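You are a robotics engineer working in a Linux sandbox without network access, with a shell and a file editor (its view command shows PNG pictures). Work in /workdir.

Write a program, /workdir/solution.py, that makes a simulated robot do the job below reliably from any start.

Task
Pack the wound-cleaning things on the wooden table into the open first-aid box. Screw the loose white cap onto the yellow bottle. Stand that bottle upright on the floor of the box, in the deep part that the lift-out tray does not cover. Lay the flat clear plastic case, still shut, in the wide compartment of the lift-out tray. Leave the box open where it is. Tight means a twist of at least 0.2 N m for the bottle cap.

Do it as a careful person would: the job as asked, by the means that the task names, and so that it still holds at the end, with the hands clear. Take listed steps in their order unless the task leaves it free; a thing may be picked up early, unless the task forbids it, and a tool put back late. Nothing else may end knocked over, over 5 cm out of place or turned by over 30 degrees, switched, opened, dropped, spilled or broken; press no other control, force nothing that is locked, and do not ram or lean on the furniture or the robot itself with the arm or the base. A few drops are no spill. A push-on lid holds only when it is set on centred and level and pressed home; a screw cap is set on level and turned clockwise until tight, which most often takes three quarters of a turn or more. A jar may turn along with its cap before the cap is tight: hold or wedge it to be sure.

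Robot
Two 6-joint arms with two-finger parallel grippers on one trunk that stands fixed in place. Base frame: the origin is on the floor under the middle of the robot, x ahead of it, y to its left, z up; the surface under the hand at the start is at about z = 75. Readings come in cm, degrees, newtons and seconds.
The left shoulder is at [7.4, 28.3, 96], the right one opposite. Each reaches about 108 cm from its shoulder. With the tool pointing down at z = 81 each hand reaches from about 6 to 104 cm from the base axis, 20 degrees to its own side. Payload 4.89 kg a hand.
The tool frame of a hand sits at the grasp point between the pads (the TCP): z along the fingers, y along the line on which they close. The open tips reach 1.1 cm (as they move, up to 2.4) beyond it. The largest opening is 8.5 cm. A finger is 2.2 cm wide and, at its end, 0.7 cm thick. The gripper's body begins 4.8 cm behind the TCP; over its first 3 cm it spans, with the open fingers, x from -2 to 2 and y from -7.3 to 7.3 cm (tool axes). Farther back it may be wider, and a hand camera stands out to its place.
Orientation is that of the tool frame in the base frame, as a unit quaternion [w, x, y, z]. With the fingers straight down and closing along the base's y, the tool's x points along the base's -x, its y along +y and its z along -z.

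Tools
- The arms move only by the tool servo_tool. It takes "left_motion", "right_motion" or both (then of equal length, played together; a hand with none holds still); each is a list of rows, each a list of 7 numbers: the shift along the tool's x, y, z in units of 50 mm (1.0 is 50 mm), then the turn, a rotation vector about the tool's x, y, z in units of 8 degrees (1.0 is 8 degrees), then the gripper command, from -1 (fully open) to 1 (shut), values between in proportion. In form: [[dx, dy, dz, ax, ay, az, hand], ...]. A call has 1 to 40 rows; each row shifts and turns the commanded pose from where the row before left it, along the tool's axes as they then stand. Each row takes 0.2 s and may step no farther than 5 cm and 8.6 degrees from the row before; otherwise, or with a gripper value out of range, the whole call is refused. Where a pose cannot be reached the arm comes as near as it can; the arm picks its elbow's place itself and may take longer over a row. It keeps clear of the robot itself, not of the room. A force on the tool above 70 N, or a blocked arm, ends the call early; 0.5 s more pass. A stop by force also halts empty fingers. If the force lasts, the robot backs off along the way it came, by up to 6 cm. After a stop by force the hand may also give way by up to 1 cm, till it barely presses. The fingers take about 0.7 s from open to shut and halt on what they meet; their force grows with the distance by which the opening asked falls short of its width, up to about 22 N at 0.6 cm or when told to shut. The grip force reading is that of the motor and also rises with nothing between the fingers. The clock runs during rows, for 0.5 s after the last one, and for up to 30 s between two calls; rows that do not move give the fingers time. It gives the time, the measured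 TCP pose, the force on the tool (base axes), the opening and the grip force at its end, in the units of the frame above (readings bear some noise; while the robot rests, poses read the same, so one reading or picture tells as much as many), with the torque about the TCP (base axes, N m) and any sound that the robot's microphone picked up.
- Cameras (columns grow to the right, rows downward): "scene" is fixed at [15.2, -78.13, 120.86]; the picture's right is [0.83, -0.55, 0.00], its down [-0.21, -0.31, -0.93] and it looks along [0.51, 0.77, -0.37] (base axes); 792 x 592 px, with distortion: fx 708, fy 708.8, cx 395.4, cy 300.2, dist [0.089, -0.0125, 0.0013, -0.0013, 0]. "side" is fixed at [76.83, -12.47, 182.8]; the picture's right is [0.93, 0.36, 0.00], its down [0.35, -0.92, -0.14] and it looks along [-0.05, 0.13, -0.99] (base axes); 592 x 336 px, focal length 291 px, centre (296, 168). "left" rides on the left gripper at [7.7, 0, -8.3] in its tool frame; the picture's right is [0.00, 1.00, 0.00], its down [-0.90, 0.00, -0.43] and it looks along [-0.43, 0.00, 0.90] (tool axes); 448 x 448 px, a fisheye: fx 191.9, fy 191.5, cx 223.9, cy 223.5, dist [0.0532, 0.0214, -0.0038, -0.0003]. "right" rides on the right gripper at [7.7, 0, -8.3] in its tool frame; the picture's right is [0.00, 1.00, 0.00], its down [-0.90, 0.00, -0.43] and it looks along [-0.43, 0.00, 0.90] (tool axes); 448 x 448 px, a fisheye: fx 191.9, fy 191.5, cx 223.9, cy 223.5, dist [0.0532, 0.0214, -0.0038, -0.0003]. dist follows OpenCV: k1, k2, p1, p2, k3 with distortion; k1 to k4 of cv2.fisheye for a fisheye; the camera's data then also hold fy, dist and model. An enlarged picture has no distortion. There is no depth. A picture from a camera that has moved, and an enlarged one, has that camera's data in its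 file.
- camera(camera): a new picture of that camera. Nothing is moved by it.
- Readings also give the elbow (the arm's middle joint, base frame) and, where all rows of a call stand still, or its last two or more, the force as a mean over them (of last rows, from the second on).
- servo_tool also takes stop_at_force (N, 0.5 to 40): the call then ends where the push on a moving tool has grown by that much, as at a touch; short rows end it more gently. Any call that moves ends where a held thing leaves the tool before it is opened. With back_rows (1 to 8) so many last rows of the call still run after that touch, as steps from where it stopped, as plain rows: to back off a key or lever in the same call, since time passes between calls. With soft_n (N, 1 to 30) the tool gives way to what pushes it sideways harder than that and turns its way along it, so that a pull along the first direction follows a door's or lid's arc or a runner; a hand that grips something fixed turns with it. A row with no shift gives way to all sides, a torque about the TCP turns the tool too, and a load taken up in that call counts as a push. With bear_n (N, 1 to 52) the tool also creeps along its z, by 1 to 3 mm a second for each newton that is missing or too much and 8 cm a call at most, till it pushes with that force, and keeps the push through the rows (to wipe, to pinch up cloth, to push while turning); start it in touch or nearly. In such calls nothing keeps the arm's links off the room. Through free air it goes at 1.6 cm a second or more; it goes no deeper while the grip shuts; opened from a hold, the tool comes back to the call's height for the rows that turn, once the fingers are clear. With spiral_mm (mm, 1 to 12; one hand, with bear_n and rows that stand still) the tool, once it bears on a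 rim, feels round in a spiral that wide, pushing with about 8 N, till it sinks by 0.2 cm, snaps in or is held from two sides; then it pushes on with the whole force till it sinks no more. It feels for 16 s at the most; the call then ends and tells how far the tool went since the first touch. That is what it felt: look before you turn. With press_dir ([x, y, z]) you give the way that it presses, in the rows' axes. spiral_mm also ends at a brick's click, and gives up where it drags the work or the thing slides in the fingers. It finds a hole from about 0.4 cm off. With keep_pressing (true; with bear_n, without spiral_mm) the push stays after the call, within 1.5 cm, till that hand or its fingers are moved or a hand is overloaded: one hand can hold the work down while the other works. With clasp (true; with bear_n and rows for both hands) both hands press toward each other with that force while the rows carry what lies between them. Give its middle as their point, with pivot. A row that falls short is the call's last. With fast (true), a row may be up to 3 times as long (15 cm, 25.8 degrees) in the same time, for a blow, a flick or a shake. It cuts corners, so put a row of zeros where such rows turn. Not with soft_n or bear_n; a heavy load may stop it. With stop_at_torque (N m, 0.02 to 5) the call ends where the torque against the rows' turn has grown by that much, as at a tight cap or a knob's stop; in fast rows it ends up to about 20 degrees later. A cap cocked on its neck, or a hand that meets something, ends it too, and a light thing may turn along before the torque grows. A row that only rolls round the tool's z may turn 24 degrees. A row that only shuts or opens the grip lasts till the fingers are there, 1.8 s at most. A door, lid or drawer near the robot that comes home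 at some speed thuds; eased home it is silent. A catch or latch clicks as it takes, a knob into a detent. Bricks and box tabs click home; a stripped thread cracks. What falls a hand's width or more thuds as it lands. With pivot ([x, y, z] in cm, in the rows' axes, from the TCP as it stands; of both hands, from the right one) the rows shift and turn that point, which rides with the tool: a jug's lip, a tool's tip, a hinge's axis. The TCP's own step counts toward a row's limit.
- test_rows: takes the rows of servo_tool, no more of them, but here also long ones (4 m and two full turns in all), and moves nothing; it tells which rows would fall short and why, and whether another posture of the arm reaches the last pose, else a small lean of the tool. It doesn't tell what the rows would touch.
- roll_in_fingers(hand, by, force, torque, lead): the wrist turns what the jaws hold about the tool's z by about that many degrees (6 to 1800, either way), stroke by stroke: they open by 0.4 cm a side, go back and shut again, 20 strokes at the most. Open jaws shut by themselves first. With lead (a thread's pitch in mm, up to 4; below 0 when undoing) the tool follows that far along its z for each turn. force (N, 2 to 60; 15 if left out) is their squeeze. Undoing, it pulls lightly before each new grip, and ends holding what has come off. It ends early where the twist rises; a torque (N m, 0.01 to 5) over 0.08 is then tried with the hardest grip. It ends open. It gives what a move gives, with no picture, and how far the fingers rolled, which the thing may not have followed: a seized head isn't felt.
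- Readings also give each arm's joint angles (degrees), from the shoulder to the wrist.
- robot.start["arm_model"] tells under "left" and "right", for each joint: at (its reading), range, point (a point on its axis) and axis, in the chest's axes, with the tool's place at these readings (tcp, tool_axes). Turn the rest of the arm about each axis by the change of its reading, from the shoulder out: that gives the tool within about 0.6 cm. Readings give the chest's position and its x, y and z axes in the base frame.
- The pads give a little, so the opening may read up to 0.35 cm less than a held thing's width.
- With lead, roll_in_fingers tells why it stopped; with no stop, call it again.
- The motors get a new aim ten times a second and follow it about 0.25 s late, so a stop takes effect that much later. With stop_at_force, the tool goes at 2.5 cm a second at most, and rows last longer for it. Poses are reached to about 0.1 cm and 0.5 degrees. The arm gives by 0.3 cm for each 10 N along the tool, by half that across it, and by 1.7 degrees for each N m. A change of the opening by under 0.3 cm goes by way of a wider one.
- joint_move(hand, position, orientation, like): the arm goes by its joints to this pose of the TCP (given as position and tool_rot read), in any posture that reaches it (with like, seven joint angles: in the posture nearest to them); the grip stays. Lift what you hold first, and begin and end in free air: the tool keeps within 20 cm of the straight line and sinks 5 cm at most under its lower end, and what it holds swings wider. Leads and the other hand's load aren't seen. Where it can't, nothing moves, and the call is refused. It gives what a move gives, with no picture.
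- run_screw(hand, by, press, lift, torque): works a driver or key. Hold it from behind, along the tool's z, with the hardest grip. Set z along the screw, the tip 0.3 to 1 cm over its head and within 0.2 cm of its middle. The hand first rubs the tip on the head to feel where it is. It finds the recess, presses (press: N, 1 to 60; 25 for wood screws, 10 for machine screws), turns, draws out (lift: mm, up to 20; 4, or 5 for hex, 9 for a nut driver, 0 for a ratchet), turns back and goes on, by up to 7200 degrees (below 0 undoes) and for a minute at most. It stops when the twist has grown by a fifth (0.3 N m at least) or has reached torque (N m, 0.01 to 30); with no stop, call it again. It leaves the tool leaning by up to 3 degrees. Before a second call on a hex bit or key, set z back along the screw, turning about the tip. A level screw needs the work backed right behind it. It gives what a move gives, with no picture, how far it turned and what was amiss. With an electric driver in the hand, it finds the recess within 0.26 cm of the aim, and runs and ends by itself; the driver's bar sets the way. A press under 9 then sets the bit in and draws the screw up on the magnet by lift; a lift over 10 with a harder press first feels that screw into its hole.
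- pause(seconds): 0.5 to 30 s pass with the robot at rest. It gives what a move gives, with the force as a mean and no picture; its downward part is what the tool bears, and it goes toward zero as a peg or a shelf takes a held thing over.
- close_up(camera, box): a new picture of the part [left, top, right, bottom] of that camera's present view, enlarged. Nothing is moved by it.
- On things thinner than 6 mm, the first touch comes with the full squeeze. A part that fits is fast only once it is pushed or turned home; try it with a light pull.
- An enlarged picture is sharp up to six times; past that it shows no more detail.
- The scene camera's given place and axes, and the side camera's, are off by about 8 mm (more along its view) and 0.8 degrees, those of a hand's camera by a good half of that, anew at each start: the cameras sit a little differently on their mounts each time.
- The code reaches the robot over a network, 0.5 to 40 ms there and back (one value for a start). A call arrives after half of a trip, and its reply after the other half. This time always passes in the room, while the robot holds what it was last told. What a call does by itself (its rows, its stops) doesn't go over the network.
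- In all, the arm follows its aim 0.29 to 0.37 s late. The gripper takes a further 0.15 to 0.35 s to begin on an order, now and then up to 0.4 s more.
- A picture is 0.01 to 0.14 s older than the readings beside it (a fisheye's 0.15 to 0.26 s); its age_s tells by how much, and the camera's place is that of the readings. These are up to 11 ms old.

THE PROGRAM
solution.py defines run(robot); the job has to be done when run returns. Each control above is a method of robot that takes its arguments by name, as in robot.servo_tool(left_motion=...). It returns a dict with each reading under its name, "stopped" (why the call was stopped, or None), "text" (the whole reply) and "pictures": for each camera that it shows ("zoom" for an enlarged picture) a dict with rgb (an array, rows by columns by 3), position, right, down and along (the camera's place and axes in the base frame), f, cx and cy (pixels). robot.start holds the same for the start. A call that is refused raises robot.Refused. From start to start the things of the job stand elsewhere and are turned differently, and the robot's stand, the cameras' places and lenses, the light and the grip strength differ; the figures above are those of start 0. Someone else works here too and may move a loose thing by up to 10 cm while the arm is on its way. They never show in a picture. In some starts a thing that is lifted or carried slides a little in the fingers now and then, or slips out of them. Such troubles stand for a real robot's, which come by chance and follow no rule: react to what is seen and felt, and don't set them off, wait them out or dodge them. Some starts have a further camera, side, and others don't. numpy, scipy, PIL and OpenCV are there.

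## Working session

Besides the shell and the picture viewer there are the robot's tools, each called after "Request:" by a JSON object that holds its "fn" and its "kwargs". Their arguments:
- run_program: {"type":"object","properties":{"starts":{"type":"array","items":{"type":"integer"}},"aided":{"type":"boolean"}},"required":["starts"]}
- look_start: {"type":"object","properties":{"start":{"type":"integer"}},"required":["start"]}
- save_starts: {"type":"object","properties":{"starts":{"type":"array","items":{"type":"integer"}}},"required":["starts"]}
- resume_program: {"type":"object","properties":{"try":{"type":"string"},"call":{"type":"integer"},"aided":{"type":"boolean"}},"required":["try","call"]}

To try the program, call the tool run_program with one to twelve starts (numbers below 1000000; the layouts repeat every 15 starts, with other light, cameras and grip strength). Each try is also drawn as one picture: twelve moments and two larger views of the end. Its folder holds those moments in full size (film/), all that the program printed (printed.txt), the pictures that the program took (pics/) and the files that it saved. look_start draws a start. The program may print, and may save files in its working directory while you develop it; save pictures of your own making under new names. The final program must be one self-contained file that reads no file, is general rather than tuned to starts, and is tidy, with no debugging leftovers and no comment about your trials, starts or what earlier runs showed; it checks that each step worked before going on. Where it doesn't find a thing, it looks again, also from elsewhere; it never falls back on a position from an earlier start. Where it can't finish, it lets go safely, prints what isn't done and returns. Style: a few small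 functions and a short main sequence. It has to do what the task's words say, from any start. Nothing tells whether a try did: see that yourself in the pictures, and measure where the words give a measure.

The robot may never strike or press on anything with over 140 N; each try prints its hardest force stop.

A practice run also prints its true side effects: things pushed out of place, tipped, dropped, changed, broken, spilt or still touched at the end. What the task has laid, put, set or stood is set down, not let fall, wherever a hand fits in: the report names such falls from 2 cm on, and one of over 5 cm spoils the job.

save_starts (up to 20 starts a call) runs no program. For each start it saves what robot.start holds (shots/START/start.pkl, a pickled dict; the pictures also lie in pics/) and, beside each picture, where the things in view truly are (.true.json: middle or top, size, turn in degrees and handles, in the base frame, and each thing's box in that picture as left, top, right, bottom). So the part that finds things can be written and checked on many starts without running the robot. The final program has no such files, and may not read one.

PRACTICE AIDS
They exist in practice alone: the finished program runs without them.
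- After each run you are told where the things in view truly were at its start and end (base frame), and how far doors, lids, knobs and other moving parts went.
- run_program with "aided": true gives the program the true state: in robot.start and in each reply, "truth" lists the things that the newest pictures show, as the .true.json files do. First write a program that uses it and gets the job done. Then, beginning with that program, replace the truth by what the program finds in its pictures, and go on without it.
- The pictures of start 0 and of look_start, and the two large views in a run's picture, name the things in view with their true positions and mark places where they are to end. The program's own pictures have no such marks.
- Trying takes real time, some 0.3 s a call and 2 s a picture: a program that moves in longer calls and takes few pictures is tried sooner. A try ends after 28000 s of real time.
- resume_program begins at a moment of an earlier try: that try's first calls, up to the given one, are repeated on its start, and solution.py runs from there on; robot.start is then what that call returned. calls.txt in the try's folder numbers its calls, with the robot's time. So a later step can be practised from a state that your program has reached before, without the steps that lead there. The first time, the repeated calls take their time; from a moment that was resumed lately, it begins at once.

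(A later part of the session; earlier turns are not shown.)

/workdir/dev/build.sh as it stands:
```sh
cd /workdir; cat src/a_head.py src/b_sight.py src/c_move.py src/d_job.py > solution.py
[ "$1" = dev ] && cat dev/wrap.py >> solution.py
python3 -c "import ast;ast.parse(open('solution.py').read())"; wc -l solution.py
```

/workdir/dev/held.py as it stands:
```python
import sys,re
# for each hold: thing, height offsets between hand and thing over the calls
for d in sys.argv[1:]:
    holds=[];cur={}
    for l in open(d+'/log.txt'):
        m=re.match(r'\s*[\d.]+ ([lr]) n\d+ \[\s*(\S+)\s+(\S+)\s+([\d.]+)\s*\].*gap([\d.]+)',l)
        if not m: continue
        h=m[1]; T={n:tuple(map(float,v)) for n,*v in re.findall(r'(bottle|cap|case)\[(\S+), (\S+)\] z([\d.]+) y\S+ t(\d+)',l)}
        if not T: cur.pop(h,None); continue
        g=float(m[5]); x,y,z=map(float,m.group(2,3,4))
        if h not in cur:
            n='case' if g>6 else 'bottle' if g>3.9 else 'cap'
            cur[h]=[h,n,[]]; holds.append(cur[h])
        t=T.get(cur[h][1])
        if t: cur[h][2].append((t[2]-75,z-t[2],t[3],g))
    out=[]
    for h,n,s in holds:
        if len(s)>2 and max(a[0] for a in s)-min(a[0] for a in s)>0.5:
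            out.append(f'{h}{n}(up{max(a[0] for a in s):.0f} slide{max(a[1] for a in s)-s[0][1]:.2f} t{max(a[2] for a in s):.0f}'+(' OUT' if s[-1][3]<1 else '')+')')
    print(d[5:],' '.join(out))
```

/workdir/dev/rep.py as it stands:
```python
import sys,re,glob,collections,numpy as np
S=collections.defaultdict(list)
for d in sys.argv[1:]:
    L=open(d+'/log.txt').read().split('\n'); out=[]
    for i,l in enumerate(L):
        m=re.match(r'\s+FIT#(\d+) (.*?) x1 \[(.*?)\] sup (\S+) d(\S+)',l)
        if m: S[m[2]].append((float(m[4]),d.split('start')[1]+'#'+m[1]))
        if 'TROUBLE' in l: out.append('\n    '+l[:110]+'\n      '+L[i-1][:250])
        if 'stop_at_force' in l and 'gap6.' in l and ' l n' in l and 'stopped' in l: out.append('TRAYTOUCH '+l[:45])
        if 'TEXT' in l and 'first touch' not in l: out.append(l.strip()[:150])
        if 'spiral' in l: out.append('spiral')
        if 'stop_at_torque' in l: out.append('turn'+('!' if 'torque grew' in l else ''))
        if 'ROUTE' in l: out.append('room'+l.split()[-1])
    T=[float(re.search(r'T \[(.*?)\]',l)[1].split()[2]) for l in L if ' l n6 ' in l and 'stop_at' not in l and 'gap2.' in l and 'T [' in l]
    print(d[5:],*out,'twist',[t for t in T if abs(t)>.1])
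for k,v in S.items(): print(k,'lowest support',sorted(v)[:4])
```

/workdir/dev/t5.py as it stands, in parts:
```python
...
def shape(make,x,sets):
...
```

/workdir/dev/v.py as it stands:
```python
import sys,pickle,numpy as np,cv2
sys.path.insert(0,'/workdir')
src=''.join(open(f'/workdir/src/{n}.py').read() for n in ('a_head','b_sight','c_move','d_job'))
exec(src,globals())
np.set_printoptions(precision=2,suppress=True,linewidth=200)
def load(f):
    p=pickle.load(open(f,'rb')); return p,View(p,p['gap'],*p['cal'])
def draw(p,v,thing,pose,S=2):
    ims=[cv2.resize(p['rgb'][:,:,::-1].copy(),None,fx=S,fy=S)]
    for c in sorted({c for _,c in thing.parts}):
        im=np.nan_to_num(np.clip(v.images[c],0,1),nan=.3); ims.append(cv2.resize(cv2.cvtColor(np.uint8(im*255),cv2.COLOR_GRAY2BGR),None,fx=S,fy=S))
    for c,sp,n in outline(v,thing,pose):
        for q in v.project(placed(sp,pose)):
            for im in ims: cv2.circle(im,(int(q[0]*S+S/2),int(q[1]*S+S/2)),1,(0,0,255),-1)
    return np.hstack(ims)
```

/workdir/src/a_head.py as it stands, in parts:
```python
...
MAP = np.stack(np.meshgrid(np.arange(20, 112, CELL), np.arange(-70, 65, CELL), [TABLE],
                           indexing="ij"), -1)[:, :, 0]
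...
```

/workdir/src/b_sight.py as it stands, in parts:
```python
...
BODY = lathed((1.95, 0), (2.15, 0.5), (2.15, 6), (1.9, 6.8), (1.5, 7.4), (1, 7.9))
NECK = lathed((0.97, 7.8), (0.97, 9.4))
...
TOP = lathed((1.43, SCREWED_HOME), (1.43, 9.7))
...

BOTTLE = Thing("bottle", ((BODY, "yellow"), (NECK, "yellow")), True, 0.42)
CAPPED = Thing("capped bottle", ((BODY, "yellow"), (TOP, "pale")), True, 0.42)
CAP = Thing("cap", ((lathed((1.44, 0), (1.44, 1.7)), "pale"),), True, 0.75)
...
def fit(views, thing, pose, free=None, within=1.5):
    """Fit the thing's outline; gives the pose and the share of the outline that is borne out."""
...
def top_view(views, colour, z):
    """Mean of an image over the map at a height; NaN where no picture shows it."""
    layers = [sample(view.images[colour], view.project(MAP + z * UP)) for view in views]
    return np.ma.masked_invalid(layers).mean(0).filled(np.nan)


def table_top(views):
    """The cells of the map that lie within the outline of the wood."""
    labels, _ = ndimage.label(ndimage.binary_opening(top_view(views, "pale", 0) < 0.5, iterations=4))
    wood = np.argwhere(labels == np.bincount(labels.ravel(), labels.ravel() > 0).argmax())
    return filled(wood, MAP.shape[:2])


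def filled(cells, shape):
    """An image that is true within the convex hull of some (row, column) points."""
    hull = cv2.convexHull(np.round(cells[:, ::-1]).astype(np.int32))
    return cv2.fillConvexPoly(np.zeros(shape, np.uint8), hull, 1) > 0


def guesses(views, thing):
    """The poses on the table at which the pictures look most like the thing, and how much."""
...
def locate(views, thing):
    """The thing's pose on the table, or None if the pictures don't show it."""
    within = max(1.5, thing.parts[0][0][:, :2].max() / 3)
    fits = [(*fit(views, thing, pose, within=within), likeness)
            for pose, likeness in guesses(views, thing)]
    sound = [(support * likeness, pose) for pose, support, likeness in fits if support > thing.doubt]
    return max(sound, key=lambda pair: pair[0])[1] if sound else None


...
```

Request:
{"fn": "run_program", "kwargs": {"starts": [27,29,25,28], "aided": true}}

```text
start 27: the program ran to its end; ended at 712 s after 397 calls; force stops 0; side effects: none; picture: runs/016_start27/film.png
truly, at the start (base frame, cm): antiseptic bottle middle [63.2, 2.4, 79.7], turned 1.0 degrees; first-aid box well top [95.6, 3.3, 75.3], turned -89.0 degrees; clear plastic case middle [69.0, -46.3, 76.1], turned -163.0 degrees; wide tray well top [95.3, 16.4, 81.8], turned -89.0 degrees; alcohol swab sachet middle [69.6, -32.3, 75.2]; iodine swab sachet middle [72.0, -28.1, 75.8]; alcohol swab sachet middle [72.5, -27.5, 75.2]; paper scrap middle [72.8, -18.3, 75.4]; long wrapped bandage middle [66.6, -6.6, 76.2]; clear case lid middle [69.0, -46.4, 77.8], turned to -0.0 degrees (shut 0.0, open 95.0); bottle cap middle [67.0, 17.9, 75.9], turned -90.0 degrees; torn foil wrapper middle [76.2, -11.9, 75.3];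 short wrapped bandage middle [82.1, -20.5, 76.3]; torn paper sleeve middle [79.1, -8.6, 75.4]
truly, at the end (base frame, cm): antiseptic bottle middle [93.7, 3.2, 80.0], turned 1.0 degrees; first-aid box well top [95.6, 3.3, 75.3], turned -89.0 degrees; clear plastic case middle [95.2, 15.9, 82.9], turned -180.0 degrees; wide tray well top [95.3, 16.3, 81.7], turned -89.0 degrees; alcohol swab sachet middle [69.6, -32.3, 75.2]; iodine swab sachet middle [72.0, -28.1, 75.8]; alcohol swab sachet middle [72.5, -27.5, 75.2]; paper scrap middle [72.8, -18.3, 75.4]; long gauze roll middle [81.9, 29.0, 76.3]; short wrapped bandage middle [82.1, -20.5, 76.3]
truly, parts that move: clear case lid turns from 0 (shut) to 95 (open) degrees: -0 at the start, -0 to -0 on the way, -0 at the end; first-aid box lid turns from 0 (shut) to 90 (open) degrees: 96.8 at the start, 96.8 to 96.8 on the way, 96.8 at the end; red latch turns from 0 (shut) to 70 (open) degrees: 70.1 at the start, 70.1 to 70.1 on the way, 70.1 at the end; red carry handle turns from 0 (shut) to 90 (open) degrees: 0.4 at the start, 0.4 to 0.5 on the way, 0.5 at the end
Beginning the step again: the thing has slipped from the fingers.
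Beginning the step again: the case is not seen where it should be.
The job is done.

start 29: the program ran to its end; ended at 698 s after 395 calls; force stops 0; side effects: none; picture: runs/016_start29/film.png
truly, at the start (base frame, cm): antiseptic bottle middle [60.0, 28.7, 79.7], turned -178.0 degrees; first-aid box well top [95.6, 3.3, 75.3], turned -89.0 degrees; clear plastic case middle [79.5, -46.1, 76.1], turned 76.0 degrees; wide tray well top [95.3, 16.4, 81.8], turned -89.0 degrees; paper scrap middle [72.8, -18.3, 75.4]; iodine swab sachet middle [72.0, -28.1, 75.8]; long wrapped bandage middle [66.6, -6.6, 76.2]; alcohol swab sachet middle [72.5, -27.5, 75.2]; alcohol swab sachet middle [69.6, -32.3, 75.2]; long gauze roll middle [81.9, 29.0, 76.3]; torn foil wrapper middle [76.2, -11.9, 75.3]; short wrapped bandage middle [82.1, -20.5, 76.3]; bottle cap middle [67.0, 17.9, 75.9], turned -90.0 degrees; torn paper sleeve middle [79.1, -8.6, 75.4]; short gauze roll middle [85.2, 24.2, 76.4]; plaster tape roll middle [89.7, 30.0, 76.2], turned 132.0 degrees
truly, at the end (base frame, cm): antiseptic bottle middle [94.2, 3.3, 80.0], turned -178.0 degrees; first-aid box well top [95.6, 3.3, 75.3], turned -89.0 degrees; clear plastic case middle [95.2, 16.2, 82.9], turned 0.0 degrees; wide tray well top [95.3, 16.3, 81.7], turned -89.0 degrees; alcohol swab sachet middle [69.6, -32.3, 75.2]; iodine swab sachet middle [72.0, -28.1, 75.8]; alcohol swab sachet middle [72.5, -27.5, 75.2]; paper scrap middle [72.8, -18.3, 75.4]; long gauze roll middle [81.9, 29.0, 76.3]; short wrapped bandage middle [82.1, -20.5, 76.3]
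truly, parts that move: clear case lid turns from 0 (shut) to 95 (open) degrees: -0 at the start, -0 to -0 on the way, -0 at the end; first-aid box lid turns from 0 (shut) to 90 (open) degrees: 96.8 at the start, 96.8 to 96.8 on the way, 96.8 at the end; red latch turns from 0 (shut) to 70 (open) degrees: 70.1 at the start, 70.1 to 70.1 on the way, 70.1 at the end; red carry handle turns from 0 (shut) to 90 (open) degrees: 0.4 at the start, 0.4 to 0.5 on the way, 0.5 at the end; carton flap turns from 0 (shut) to 88 (open) degrees: -0 at the start, -0 to -0 on the way, -0 at the end
Beginning the step again: the capped bottle was set down on the way.
Beginning the step again: the case is not seen where it should be.
The job is done.

start 25: the program ran to its end; ended at 582 s after 325 calls; force stops 0; side effects: none; picture: runs/016_start25/film.png
truly, at the start (base frame, cm): antiseptic bottle middle [70.7, 16.5, 79.7], turned -127.0 degrees; first-aid box well top [90.6, 8.3, 75.3], turned -89.0 degrees; clear plastic case middle [55.3, -25.1, 76.1], turned 107.0 degrees; wide tray well top [90.3, 21.4, 81.8], turned -89.0 degrees; clear case lid middle [55.2, -25.1, 77.8], turned to -0.0 degrees (shut 0.0, open 95.0); long gauze roll middle [76.9, 34.0, 76.3]; iodine swab sachet middle [67.0, -23.1, 75.8]; short gauze roll middle [80.2, 29.2, 76.4]; bottle cap middle [62.0, 22.9, 75.9], turned -90.0 degrees; alcohol swab sachet middle [64.6, -27.3, 75.2]; paper scrap middle [67.8, -13.3, 75.4]; plaster tape roll middle [84.7, 35.0, 76.2], turned 132.0 degrees; alcohol swab sachet middle [67.5, -22.5, 75.2]; long wrapped bandage middle [61.6, -1.6, 76.2]; plaster tape roll middle [85.4, 30.8, 76.2], turned 132.0 degrees; torn foil wrapper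 middle [71.2, -6.9, 75.3]
truly, at the end (base frame, cm): antiseptic bottle middle [89.6, 8.1, 80.0], turned -127.0 degrees; first-aid box well top [90.6, 8.3, 75.3], turned -89.0 degrees; clear plastic case middle [90.3, 21.1, 82.9], turned 178.0 degrees; wide tray well top [90.3, 21.3, 81.7], turned -89.0 degrees; alcohol swab sachet middle [64.6, -27.3, 75.2]; iodine swab sachet middle [67.0, -23.1, 75.8]; alcohol swab sachet middle [67.5, -22.5, 75.2]; long gauze roll middle [76.9, 34.0, 76.3]; paper scrap middle [67.8, -13.3, 75.4]; short gauze roll middle [80.2, 29.2, 76.4]; short wrapped bandage middle [77.1, -15.5, 76.3]; plaster tape roll middle [84.7, 35.0, 76.2], turned 132.0 degrees; plaster tape roll middle [85.4, 30.8, 76.2], turned 132.0 degrees
truly, parts that move: clear case lid turns from 0 (shut) to 95 (open) degrees: -0 at the start, -0 to -0 on the way, -0 at the end; red latch turns from 0 (shut) to 70 (open) degrees: 70.1 at the start, 70.1 to 70.1 on the way, 70.1 at the end; first-aid box lid turns from 0 (shut) to 90 (open) degrees: 96.8 at the start, 96.8 to 96.8 on the way, 96.8 at the end; red carry handle turns from 0 (shut) to 90 (open) degrees: 0.4 at the start, 0.4 to 0.5 on the way, 0.5 at the end
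Beginning the step again: the thing has slipped from the fingers.
The job is done.

start 28: the program ran to its end; ended at 505 s after 272 calls; force stops 0; side effects: none; picture: runs/016_start28/film.png
truly, at the start (base frame, cm): antiseptic bottle middle [72.2, -1.7, 79.7], turned -111.0 degrees; first-aid box well top [90.6, 3.3, 75.3], turned -89.0 degrees; clear plastic case middle [73.4, -42.5, 76.1], turned -157.0 degrees; wide tray well top [90.3, 16.4, 81.8], turned -89.0 degrees; bottle cap middle [62.0, 17.9, 75.9], turned -90.0 degrees; long gauze roll middle [76.9, 29.0, 76.3]; alcohol swab sachet middle [64.6, -32.3, 75.2]; iodine swab sachet middle [67.0, -28.1, 75.8]; short gauze roll middle [80.2, 24.2, 76.4]; alcohol swab sachet middle [67.5, -27.5, 75.2]; paper scrap middle [67.8, -18.3, 75.4]; long wrapped bandage middle [61.6, -6.6, 76.2]
truly, at the end (base frame, cm): antiseptic bottle middle [89.4, 3.1, 80.0], turned -102.0 degrees; first-aid box well top [90.6, 3.3, 75.3], turned -89.0 degrees; clear plastic case middle [90.1, 16.2, 82.9], turned -179.0 degrees; wide tray well top [90.3, 16.3, 81.7], turned -89.0 degrees; alcohol swab sachet middle [64.6, -32.3, 75.2]; iodine swab sachet middle [67.0, -28.1, 75.8]; alcohol swab sachet middle [67.5, -27.5, 75.2]; paper scrap middle [67.8, -18.3, 75.4]; long gauze roll middle [76.9, 29.0, 76.3]; short wrapped bandage middle [77.1, -20.5, 76.3]; torn foil wrapper middle [71.2, -11.9, 75.3]; short gauze roll middle [80.2, 24.2, 76.4]; long wrapped bandage middle [61.6, -6.6, 76.2]; plaster tape roll middle [84.7, 30.0, 76.2], turned 132.0 degrees
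truly, parts that move: clear case lid turns from 0 (shut) to 95 (open) degrees: -0 at the start, -0 to -0 on the way, -0 at the end; red latch turns from 0 (shut) to 70 (open) degrees: 70.1 at the start, 70.1 to 70.1 on the way, 70.1 at the end; first-aid box lid turns from 0 (shut) to 90 (open) degrees: 96.8 at the start, 96.8 to 96.8 on the way, 96.8 at the end; red carry handle turns from 0 (shut) to 90 (open) degrees: 0.4 at the start, 0.4 to 0.5 on the way, 0.5 at the end; carton flap turns from 0 (shut) to 88 (open) degrees: -0 at the start, -0 to -0 on the way, -0 at the end
The job is done.
```

```bash
cd /workdir && python3 dev/held.py runs/016_start*; python3 dev/rep.py runs/016_start* | cut -c1-300; grep -B4 -A3 "set down on the way" runs/016_start29/log.txt | cut -c1-250
```

```text
016_start25 lbottle(up1 slide0.54 t0) lcap(up11 slide0.04 t0) lbottle(up1 slide0.05 t1) lcap(up20 slide0.05 t1) rcase(up3 slide3.11 t0 OUT) rcase(up3 slide0.08 t1) lcase(up12 slide0.00 t3)
016_start27 lbottle(up1 slide0.02 t0) lcap(up10 slide0.75 t0) lbottle(up1 slide0.00 t0) lcap(up20 slide0.05 t1) rcase(up3 slide0.05 t0) rcase(up3 slide0.05 t0) lcase(up12 slide0.05 t0)
016_start28 lbottle(up1 slide0.01 t0) lcap(up11 slide0.06 t1) lbottle(up1 slide0.07 t0) lcap(up20 slide0.01 t1) rcase(up3 slide0.07 t0) lcase(up12 slide0.12 t1)
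016_start29 lbottle(up1 slide0.05 t1) lcap(up11 slide0.06 t0) lbottle(up1 slide1.16 t0) lbottle(up1 slide0.03 t0) lcap(up20 slide0.03 t1) rcase(up4 slide0.00 t0) rcase(up4 slide0.00 t0) lcase(up12 slide0.70 t3)
016_start25 room7.8 spiral turn turn! room7.9 room7.9 
    TROUBLE the thing has slipped from the fingers
       430.5 r n19 [ 49.89 -10.28  80.72] yaw-49 gap0.03 F [ 0.3 -0.3 -0.1] T [-0.04 -0.01  0.05] j6 70  stopped in row 8 (right hand): the held thing left the tool; the commanded  bottle[89.6, 8.1] z75.3 y-127 t0 cap[89.6, 8.0] z83.3 y-85 t0 case[52.2, -2 room7.9 twist [0.31, 0.38]
016_start27 room8.0 spiral turn turn! room7.9 room7.9 
    TROUBLE the thing has slipped from the fingers
       473.4 l n6 [74.14  7.45 90.12] yaw1 gap0.0 F [ 0.5 -0.1  0.1] T [-0.01  0.    0.01] j6 19  stopped in row 6 (left hand): the held thing left the tool; the commanded p bottle[93.7, 3.2] z75.3 y1 t0 cap[93.7, 3.1] z83.3 y-87 t0 case[74.4, 7.5] z75.0 y 
    TROUBLE the case is not seen where it should be
         FIT#69 case x1 [74.44  7.33 75.    0.8   0.    0.  ] sup 0.00 d0.00 case[78.1, 11.3] z75.0 y-179 t0 room8.0 twist [0.32, 0.39]
016_start28 room6.8 spiral turn turn! room7.9 room7.8 twist [0.33]
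016_start29 room8.0 spiral turn turn! room7.9 
    TROUBLE the capped bottle was set down on the way
       290.0 l n5 [45.74  4.77 89.79] yaw-0 gap5.74 F [ 0.   0.2 -0.5] T [ 0.01 -0.02 -0.03] j6 29   room7.9 room7.8 
    TROUBLE the case is not seen where it should be
         FIT#68 case x1 [74.71  7.2  75.    1.06  0.    0.  ] sup 0.00 d0.00 case[80.2, 5.1] z75.0 y2 t0 room8.0 twist [0.35]
bottle lowest support [(0.6, '28#13'), (0.69, '28#11'), (0.77, '27#12'), (0.77, '28#12')]
cap lowest support [(0.63, '27#21'), (0.75, '29#21'), (0.81, '25#21'), (0.93, '28#21')]
capped bottle lowest support [(0.46, '28#36'), (0.51, '28#38'), (0.55, '27#21'), (0.58, '28#37')]
box lowest support [(0.24, '25#35'), (0.24, '27#83'), (0.25, '27#67'), (0.26, '27#53')]
bottle in the box lowest support [(0.57, '25#39'), (0.57, '27#39'), (0.57, '28#39'), (0.58, '29#52')]
case lowest support [(0.0, '27#69'), (0.0, '29#68'), (0.78, '29#80'), (0.82, '28#54')]
case in the hand lowest support [(0.74, '25#70'), (0.76, '29#86'), (0.78, '28#57'), (0.83, '27#87')]
case in the tray lowest support [(0.67, '29#87'), (0.73, '28#58'), (0.9, '25#71'), (0.96, '27#88')]
 286.1 l n15 [45.77  4.87 81.72] yaw-0 gap4.2 F [-0.5 -0.3 -2.2] T [ 0.03 -0.02  0.  ] j6 29 {'stop_at_force': 3} stopped in row 2 (left hand): the force on the tool changed by as much as w bottle[45.5, 4.9] z75.0 y-179 t0 cap[45.5, 4.8] z83.0 y-80 t
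 287.0 l n12 [45.74  4.84 81.72] yaw-0 gap4.2 F [-0.5  0.7  0.1] T [ 0.01  0.01 -0.02] j6 29 {'stop_at_force': 3} stopped in row 2 (left hand): the force on the tool changed by as much as w bottle[45.5, 4.8] z75.0 y-179 t0 cap[45.5, 4.8] z83.0 y-80 t
 288.4 l n1 [45.74  4.83 81.72] yaw-0 gap5.74 F [ 0.2 -0.7 -0.2] T [-0.01  0.    0.01] j6 29  
 290.0 l n5 [45.74  4.77 89.79] yaw-0 gap5.74 F [ 0.   0.2 -0.5] T [ 0.01 -0.02 -0.03] j6 29  
TROUBLE the capped bottle was set down on the way
 291.2 l n3 [45.7   4.75 90.9 ] yaw-0 gap5.74 F [ 0.   0.4 -0.4] T [ 0.   -0.04  0.01] j6 29  
 295.0 l n16 [ 51.88  42.09 104.01] yaw-0 gap5.74 F [ 0.1  0.1 -0.1] T [-0.01  0.    0.  ] j6 -17  
 296.2 l n3 [ 52.04  41.95 104.12] yaw0 gap5.74 F [ 0.5  0.2 -0.4] T [ 0.03 -0.02  0.02] j6 -17  
```

View /workdir/runs/016_start27/film.png

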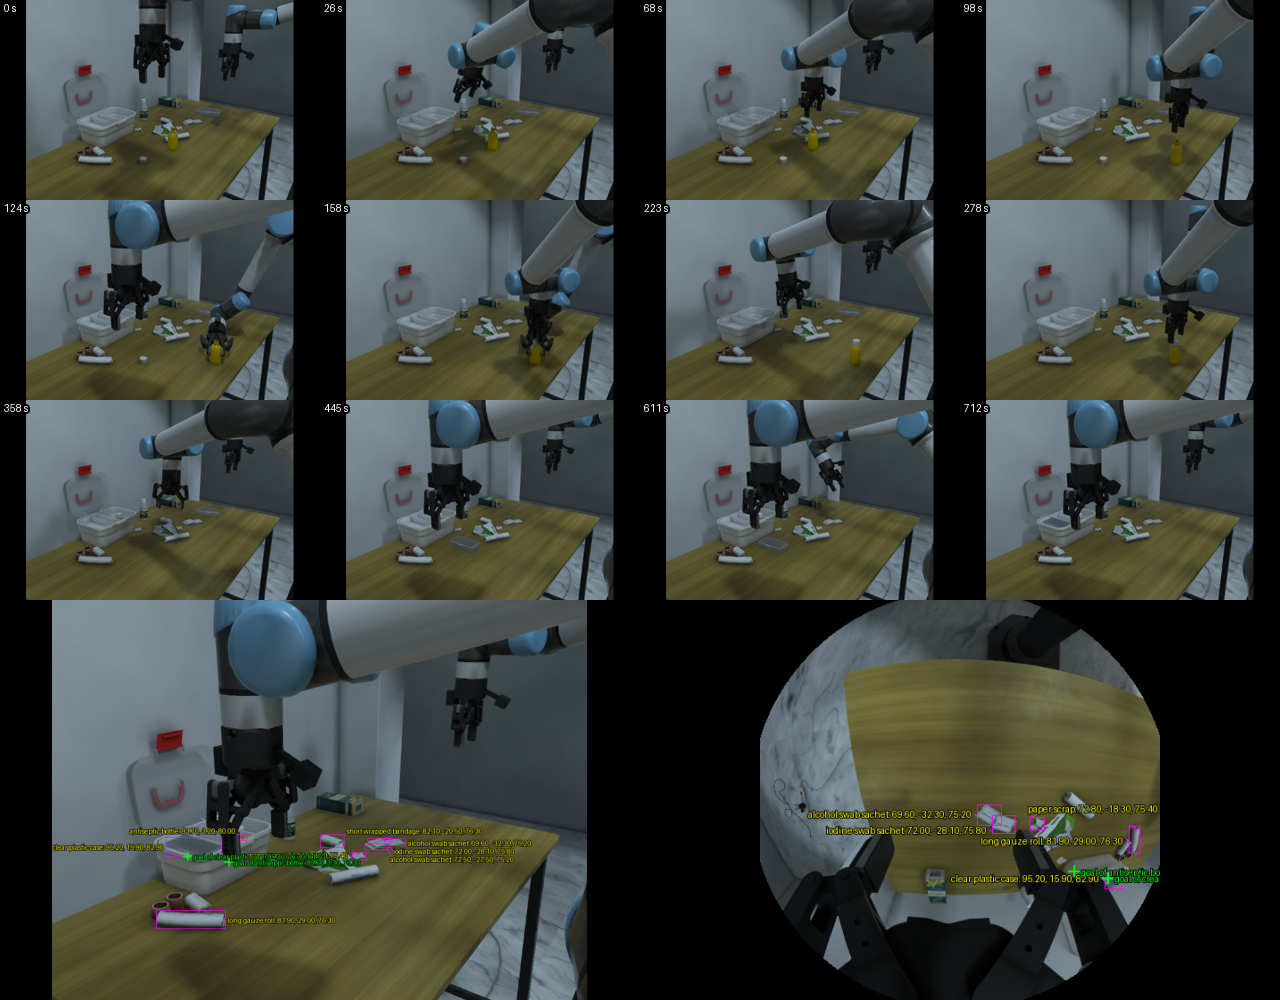

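```bash
cd /workdir && grep -B6 -A2 "TROUBLE the thing has slipped" runs/016_start27/log.txt | cut -c1-100,180-330; tail -22 runs/016_start29/log.txt | cut -c1-330 | sed 's/bottle\[.*cap\[[^c]*case/case/'; python3 - <<'EOF'
import glob,pickle,numpy as np
seen=set()
for d in sorted(glob.glob('runs/01[345]_start*')):
    n=int(d.split('start')[1])%15
    if n in seen: continue
    seen.add(n)
    T=pickle.load(open(d+'/010_right.pkl','rb'))['T']; b=np.array(T['first-aid box']['centre'][:2])
    print(n,'box',b,'rel: bottle',np.round(np.array(T['antiseptic bottle']['centre'][:2])-b,1),'cap',np.round(np.array(T['bottle cap']['centre'][:2])-b,1),'case',np.round(np.array(T['clear plastic case']['centre'][:2])-b,1),T['clear plastic case']['yaw'])
EOF
```

```text
 465.0 l n15 [73.61  7.29 80.59] yaw1 gap8.54 F [-0.9 -0.3  0.4] T [ 0.    0.03 -0.01] j6 19 {'stop_
   FIT#55 case x1 [74.62  7.34 75.    1.04  0.    0.  ] sup 0.90 d0.08 case[74.5, 7.5] z75.0 y-179 t
 468.4 l n7 [74.45  7.44 78.42] yaw1 gap8.54 F [ 1.4 -1.6  0.2] T [-0.02 -0.02 -0.01] j6 19 {'stop_a
   FIT#56 case x1 [74.6   7.34 75.    1.03  0.    0.  ] sup 0.88 d0.02 case[74.5, 7.5] z75.0 y-179 t
 471.6 l n1 [74.44  7.44 78.45] yaw1 gap6.61 F [-0.1  0.8  1.5] T [0.02 0.   0.01] j6 19   bottle[930
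 473.4 l n6 [74.14  7.45 90.12] yaw1 gap0.0 F [ 0.5 -0.1  0.1] T [-0.01  0.    0.01] j6 19  stopped , 3.2] z75.3 y1 t0 cap[93.7, 3.1] z83.3 y-87 t0 case[74.4, 7.5] z75.0 y-179 t0
TROUBLE the thing has slipped from the fingers
 474.7 l n1 [74.14  7.46 90.12] yaw1 gap1.49 F [ 0.5  0.4 -0.9] T [0.   0.02 0.03] j6 19  
 476.3 l n5 [74.13  7.66 98.  ] yaw1 gap1.49 F [ 0.8 -0.3  0. ] T [ 0.01 -0.01  0.  ] j6 19  
 659.1 l n3 [95.48 10.77 98.66] yaw-0 gap8.54 F [ 0.5 -0.6 -0.5] T [-0.02 -0.03  0.  ] j6 11  
   FIT#82 box x1 [95.13  8.93 75.    0.41  0.    0.  ] sup 0.36 d0.44 box[95.7, 8.9] z75.0 y-89 t0
 661.4 l n1 [95.48 10.78 98.64] yaw-0 gap8.54 F [-0.1  0.3  0.3] T [-0.03 -0.05  0.01] j6 11  
 664.2 l n11 [72.56  6.68 91.22] yaw1 gap8.54 F [-0.3  0.   0.4] T [ 0.03 -0.01 -0.02] j6 20  
 665.6 l n4 [72.48  7.17 86.35] yaw1 gap8.54 F [-0.4 -0.5  0.1] T [ 0.02 -0.03  0.02] j6 20  
   FIT#83 case x1 [74.46  7.31 75.    1.44  0.    0.  ] sup 0.83 d0.31 case[74.5, 7.2] z75.0 y1 t0
 670.5 l n15 [73.63  7.25 80.11] yaw1 gap8.54 F [ 0.1 -0.2  0.2] T [-0.02  0.    0.  ] j6 19 {'stop_at_force': 3} 
   FIT#84 case x1 [74.47  7.33 75.    1.24  0.    0.  ] sup 0.85 d0.03 case[74.5, 7.2] z75.0 y1 t0
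 673.7 l n6 [74.03  7.35 78.57] yaw1 gap8.54 F [-0.3 -0.6  0.2] T [ 0.   -0.01 -0.03] j6 19 {'stop_at_force': 3} 
   FIT#85 case x1 [74.49  7.34 75.    1.25  0.    0.  ] sup 0.90 d0.02 case[74.5, 7.2] z75.0 y1 t0
 677.1 l n1 [74.03  7.34 78.59] yaw1 gap6.6 F [ 0.3 -0.1  2.4] T [ 0.01  0.02 -0.03] j6 19   case[74.5, 7.5] z75.0 y2 t0
 678.9 l n6 [73.96  7.37 90.3 ] yaw1 gap6.6 F [ 0.4 -0.3  0.4] T [-0.01 -0.01 -0.02] j6 19   case[74.5, 7.5] z86.7 y2 t0
 681.5 l n10 [94.96 16.14 90.29] yaw0 gap6.6 F [-0.5 -0.3 -0.5] T [-0.02  0.   -0.02] j6 8   case[95.5, 16.3] z86.0 y0 t3
 682.7 l n3 [94.8  16.27 90.29] yaw0 gap6.6 F [-0.2  0.5 -0.4] T [-0.03  0.    0.02] j6 8   case[95.3, 16.4] z86.0 y0 t3
 686.1 l n14 [94.74 16.32 86.91] yaw0 gap6.6 F [-0.3  0.2  0.2] T [-0.01  0.    0.02] j6 8 {'stop_at_force': 3}  case[95.3, 16.5] z82.7 y0 t3
   FIT#86 case in the hand x1 [95.67 16.59 82.64  0.41 -4.78  0.  ] sup 0.76 d0.60 case[95.3, 16.5] z82.7 y0 t3
 688.7 l n1 [94.74 16.32 86.91] yaw0 gap8.07 F [ 0.6  0.5 -0.7] T [-0.01  0.    0.01] j6 8  
 690.3 l n5 [94.72 16.22 94.87] yaw0 gap8.07 F [-0.4 -0.1  0.3] T [ 0.02 -0.01  0.02] j6 8  
   FIT#87 case in the tray x1 [95.32 16.33 81.75  0.41  0.    0.  ] sup 0.67 d0.17 case[95.2, 16.2] z81.7 y0 t0
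 696.1 l n19 [ 51.85  41.98 103.89] yaw-0 gap8.07 F [-1.3 -0.5  0.1] T [-0.04  0.03  0.01] j6 -17  
 697.3 l n3 [ 52.07  42.06 104.04] yaw-0 gap8.07 F [ 0.1 -0.1 -0.6] T [ 0.01  0.02 -0.01] j6 -17  
 698.5 l n1 [ 52.07  42.06 104.04] yaw-0 gap8.45 F [-0.3  0.3  0.9] T [-0.03  0.    0.03] j6 -17  
0 box [90.7 13.9] rel: bottle [-35.9  -9.6] cap [-28.7   9. ] case [-26.  -56.3] -71.0
1 box [90.7 13.9] rel: bottle [-35.    6.3] cap [-28.7   9. ] case [ -2.2 -41.6] -87.0
2 box [90.7 13.9] rel: bottle [-24.2  17.6] cap [-28.7   9. ] case [-33.  -29.4] -83.0
3 box [90.7  8.9] rel: bottle [-34.3  19.2] cap [-28.7   9. ] case [-36.3 -35.9] 129.0
4 box [85.7 13.9] rel: bottle [-35.   14.9] cap [-28.7   9. ] case [ -9.4 -42.6] 154.0
5 box [90.7 13.9] rel: bottle [-22.2  -8.5] cap [-28.7   9. ] case [ -9.2 -42.2] 29.0
6 box [95.7 13.9] rel: bottle [-15.    7.2] cap [-28.7   9. ] case [-34.7 -55.5] 102.0
7 box [85.7 13.9] rel: bottle [-32.9  -2.4] cap [-28.7   9. ] case [-28.1 -55.5] 57.0
8 box [90.7 13.9] rel: bottle [-36.2   5.4] cap [-28.7   9. ] case [-26.5 -49.1] 139.0
9 box [85.7 18.9] rel: bottle [-24.7  17.7] cap [-28.7   9. ] case [-11.1 -41.2] 111.0
10 box [90.7 13.9] rel: bottle [-20.    2.6] cap [-28.7   9. ] case [-35.4 -39. ] 107.0
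11 box [90.7 13.9] rel: bottle [-18.3  -6.5] cap [-28.7   9. ] case [-20.  -63.1] -174.0
12 box [95.7  8.9] rel: bottle [-32.5  -6.5] cap [-28.7   9. ] case [-26.7 -55.2] -163.0
13 box [90.7  8.9] rel: bottle [-18.5 -10.6] cap [-28.7   9. ] case [-17.3 -51.4] -157.0
14 box [95.7  8.9] rel: bottle [-35.7  19.8] cap [-28.7   9. ] case [-16.2 -55. ] 76.0
```

```bash
cd /workdir && grep -h "FIT#\(13\|36\|37\|38\) " runs/016_start28/log.txt | cut -c1-150; python3 - <<'EOF'
exec(open('/workdir/dev/v.py').read())
rows=[]
for f,th in (('runs/016_start28/036_left.pkl',CAPPED),('runs/016_start28/038_left.pkl',CAPPED)):
    p,v=load(f); t=p['T']['antiseptic bottle']; pose=np.r_[t['centre'][:2],75,0,0,0]
    q,s=fit([v],th,pose); im=draw(p,v,th,q,2)
    rows.append(np.hstack([im[250:700,i*896+230:i*896+670] for i in range(3)]))
cv2.imwrite('/tmp/a.png',np.vstack(rows))
EOF
```

```text
   FIT#13 bottle x1 [72.41 -1.53 75.    0.    0.    0.  ] sup 0.60 d0.12 bottle[72.2, -1.7] z75.0 y-111 t0
   FIT#36 capped bottle x1 [74.91  4.56 75.    1.41  0.    0.  ] sup 0.46 d0.41 bottle[74.5, 4.5] z75.0 y-102 t0
   FIT#37 capped bottle x1 [74.25  4.62 75.    1.41  0.    0.  ] sup 0.58 d0.66 bottle[74.5, 4.5] z75.0 y-102 t0
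   FIT#38 capped bottle x1 [74.32  4.65 75.    1.41  0.    0.  ] sup 0.51 d0.08 bottle[74.5, 4.5] z75.0 y-102 t0
```

View /tmp/a.png

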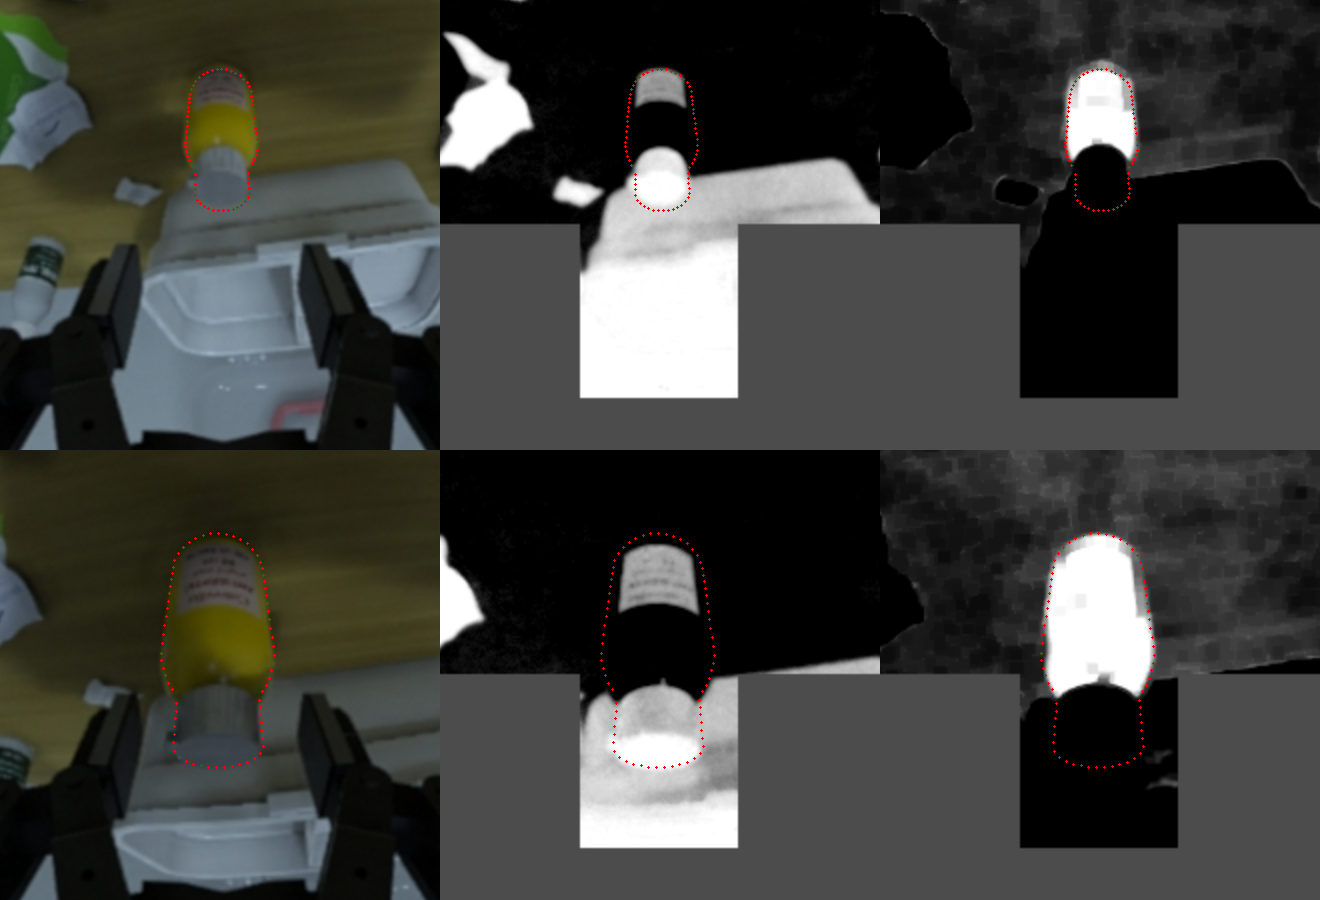

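```bash
cd /workdir && cat > dev/sub.py <<'EOF'
def sub(f,a,b):
    f='/workdir/src/'+dict(a='a_head',b='b_sight',c='c_move',d='d_job')[f]+'.py'
    s=open(f).read(); assert s.count(a)==1,(f,a,s.count(a)); open(f,'w').write(s.replace(a,b))
EOF
python3 - <<'EOF'
exec(open('/workdir/dev/sub.py').read())
sub('b','(NECK, "yellow")), True, 0.42)','(NECK, "yellow")), True, 0.33)')
sub('b','(BODY, "yellow"), (TOP, "pale")), True, 0.42)','(BODY, "yellow"), (TOP, "pale")), True, 0.33)')
sub('b','''    labels, _ = ndimage.label(ndimage.binary_opening(top_view(views, "pale", 0) < 0.5, iterations=4))
''','''    wooden = ndimage.binary_opening(top_view(views, "pale", 0) < 0.5, iterations=4)
    labels = ndimage.label(wooden)[0]
''')
sub('b','''    wood = np.argwhere(labels == np.bincount(labels.ravel(), labels.ravel() > 0).argmax())
    return filled(wood, MAP.shape[:2])''','''    return filled(np.argwhere(labels == np.bincount(labels[wooden]).argmax()), MAP.shape[:2])''')
sub('b','''    fits = [(*fit(views, thing, pose, within=within), likeness)
            for pose, likeness in guesses(views, thing)]
    sound = [(support * likeness, pose) for pose, support, likeness in fits if support > thing.doubt]
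    return max(sound, key=lambda pair: pair[0])[1] if sound else None
''','''    best, best_score = None, 0
    for guess, likeness in guesses(views, thing):
        pose, support = fit(views, thing, guess, within=within)
        if support > thing.doubt and support * likeness > best_score:
            best, best_score = pose, support * likeness
    return best
''')
EOF
sh dev/build.sh dev; awk 'length>100' src/*.py
```

```text
743 solution.py
```

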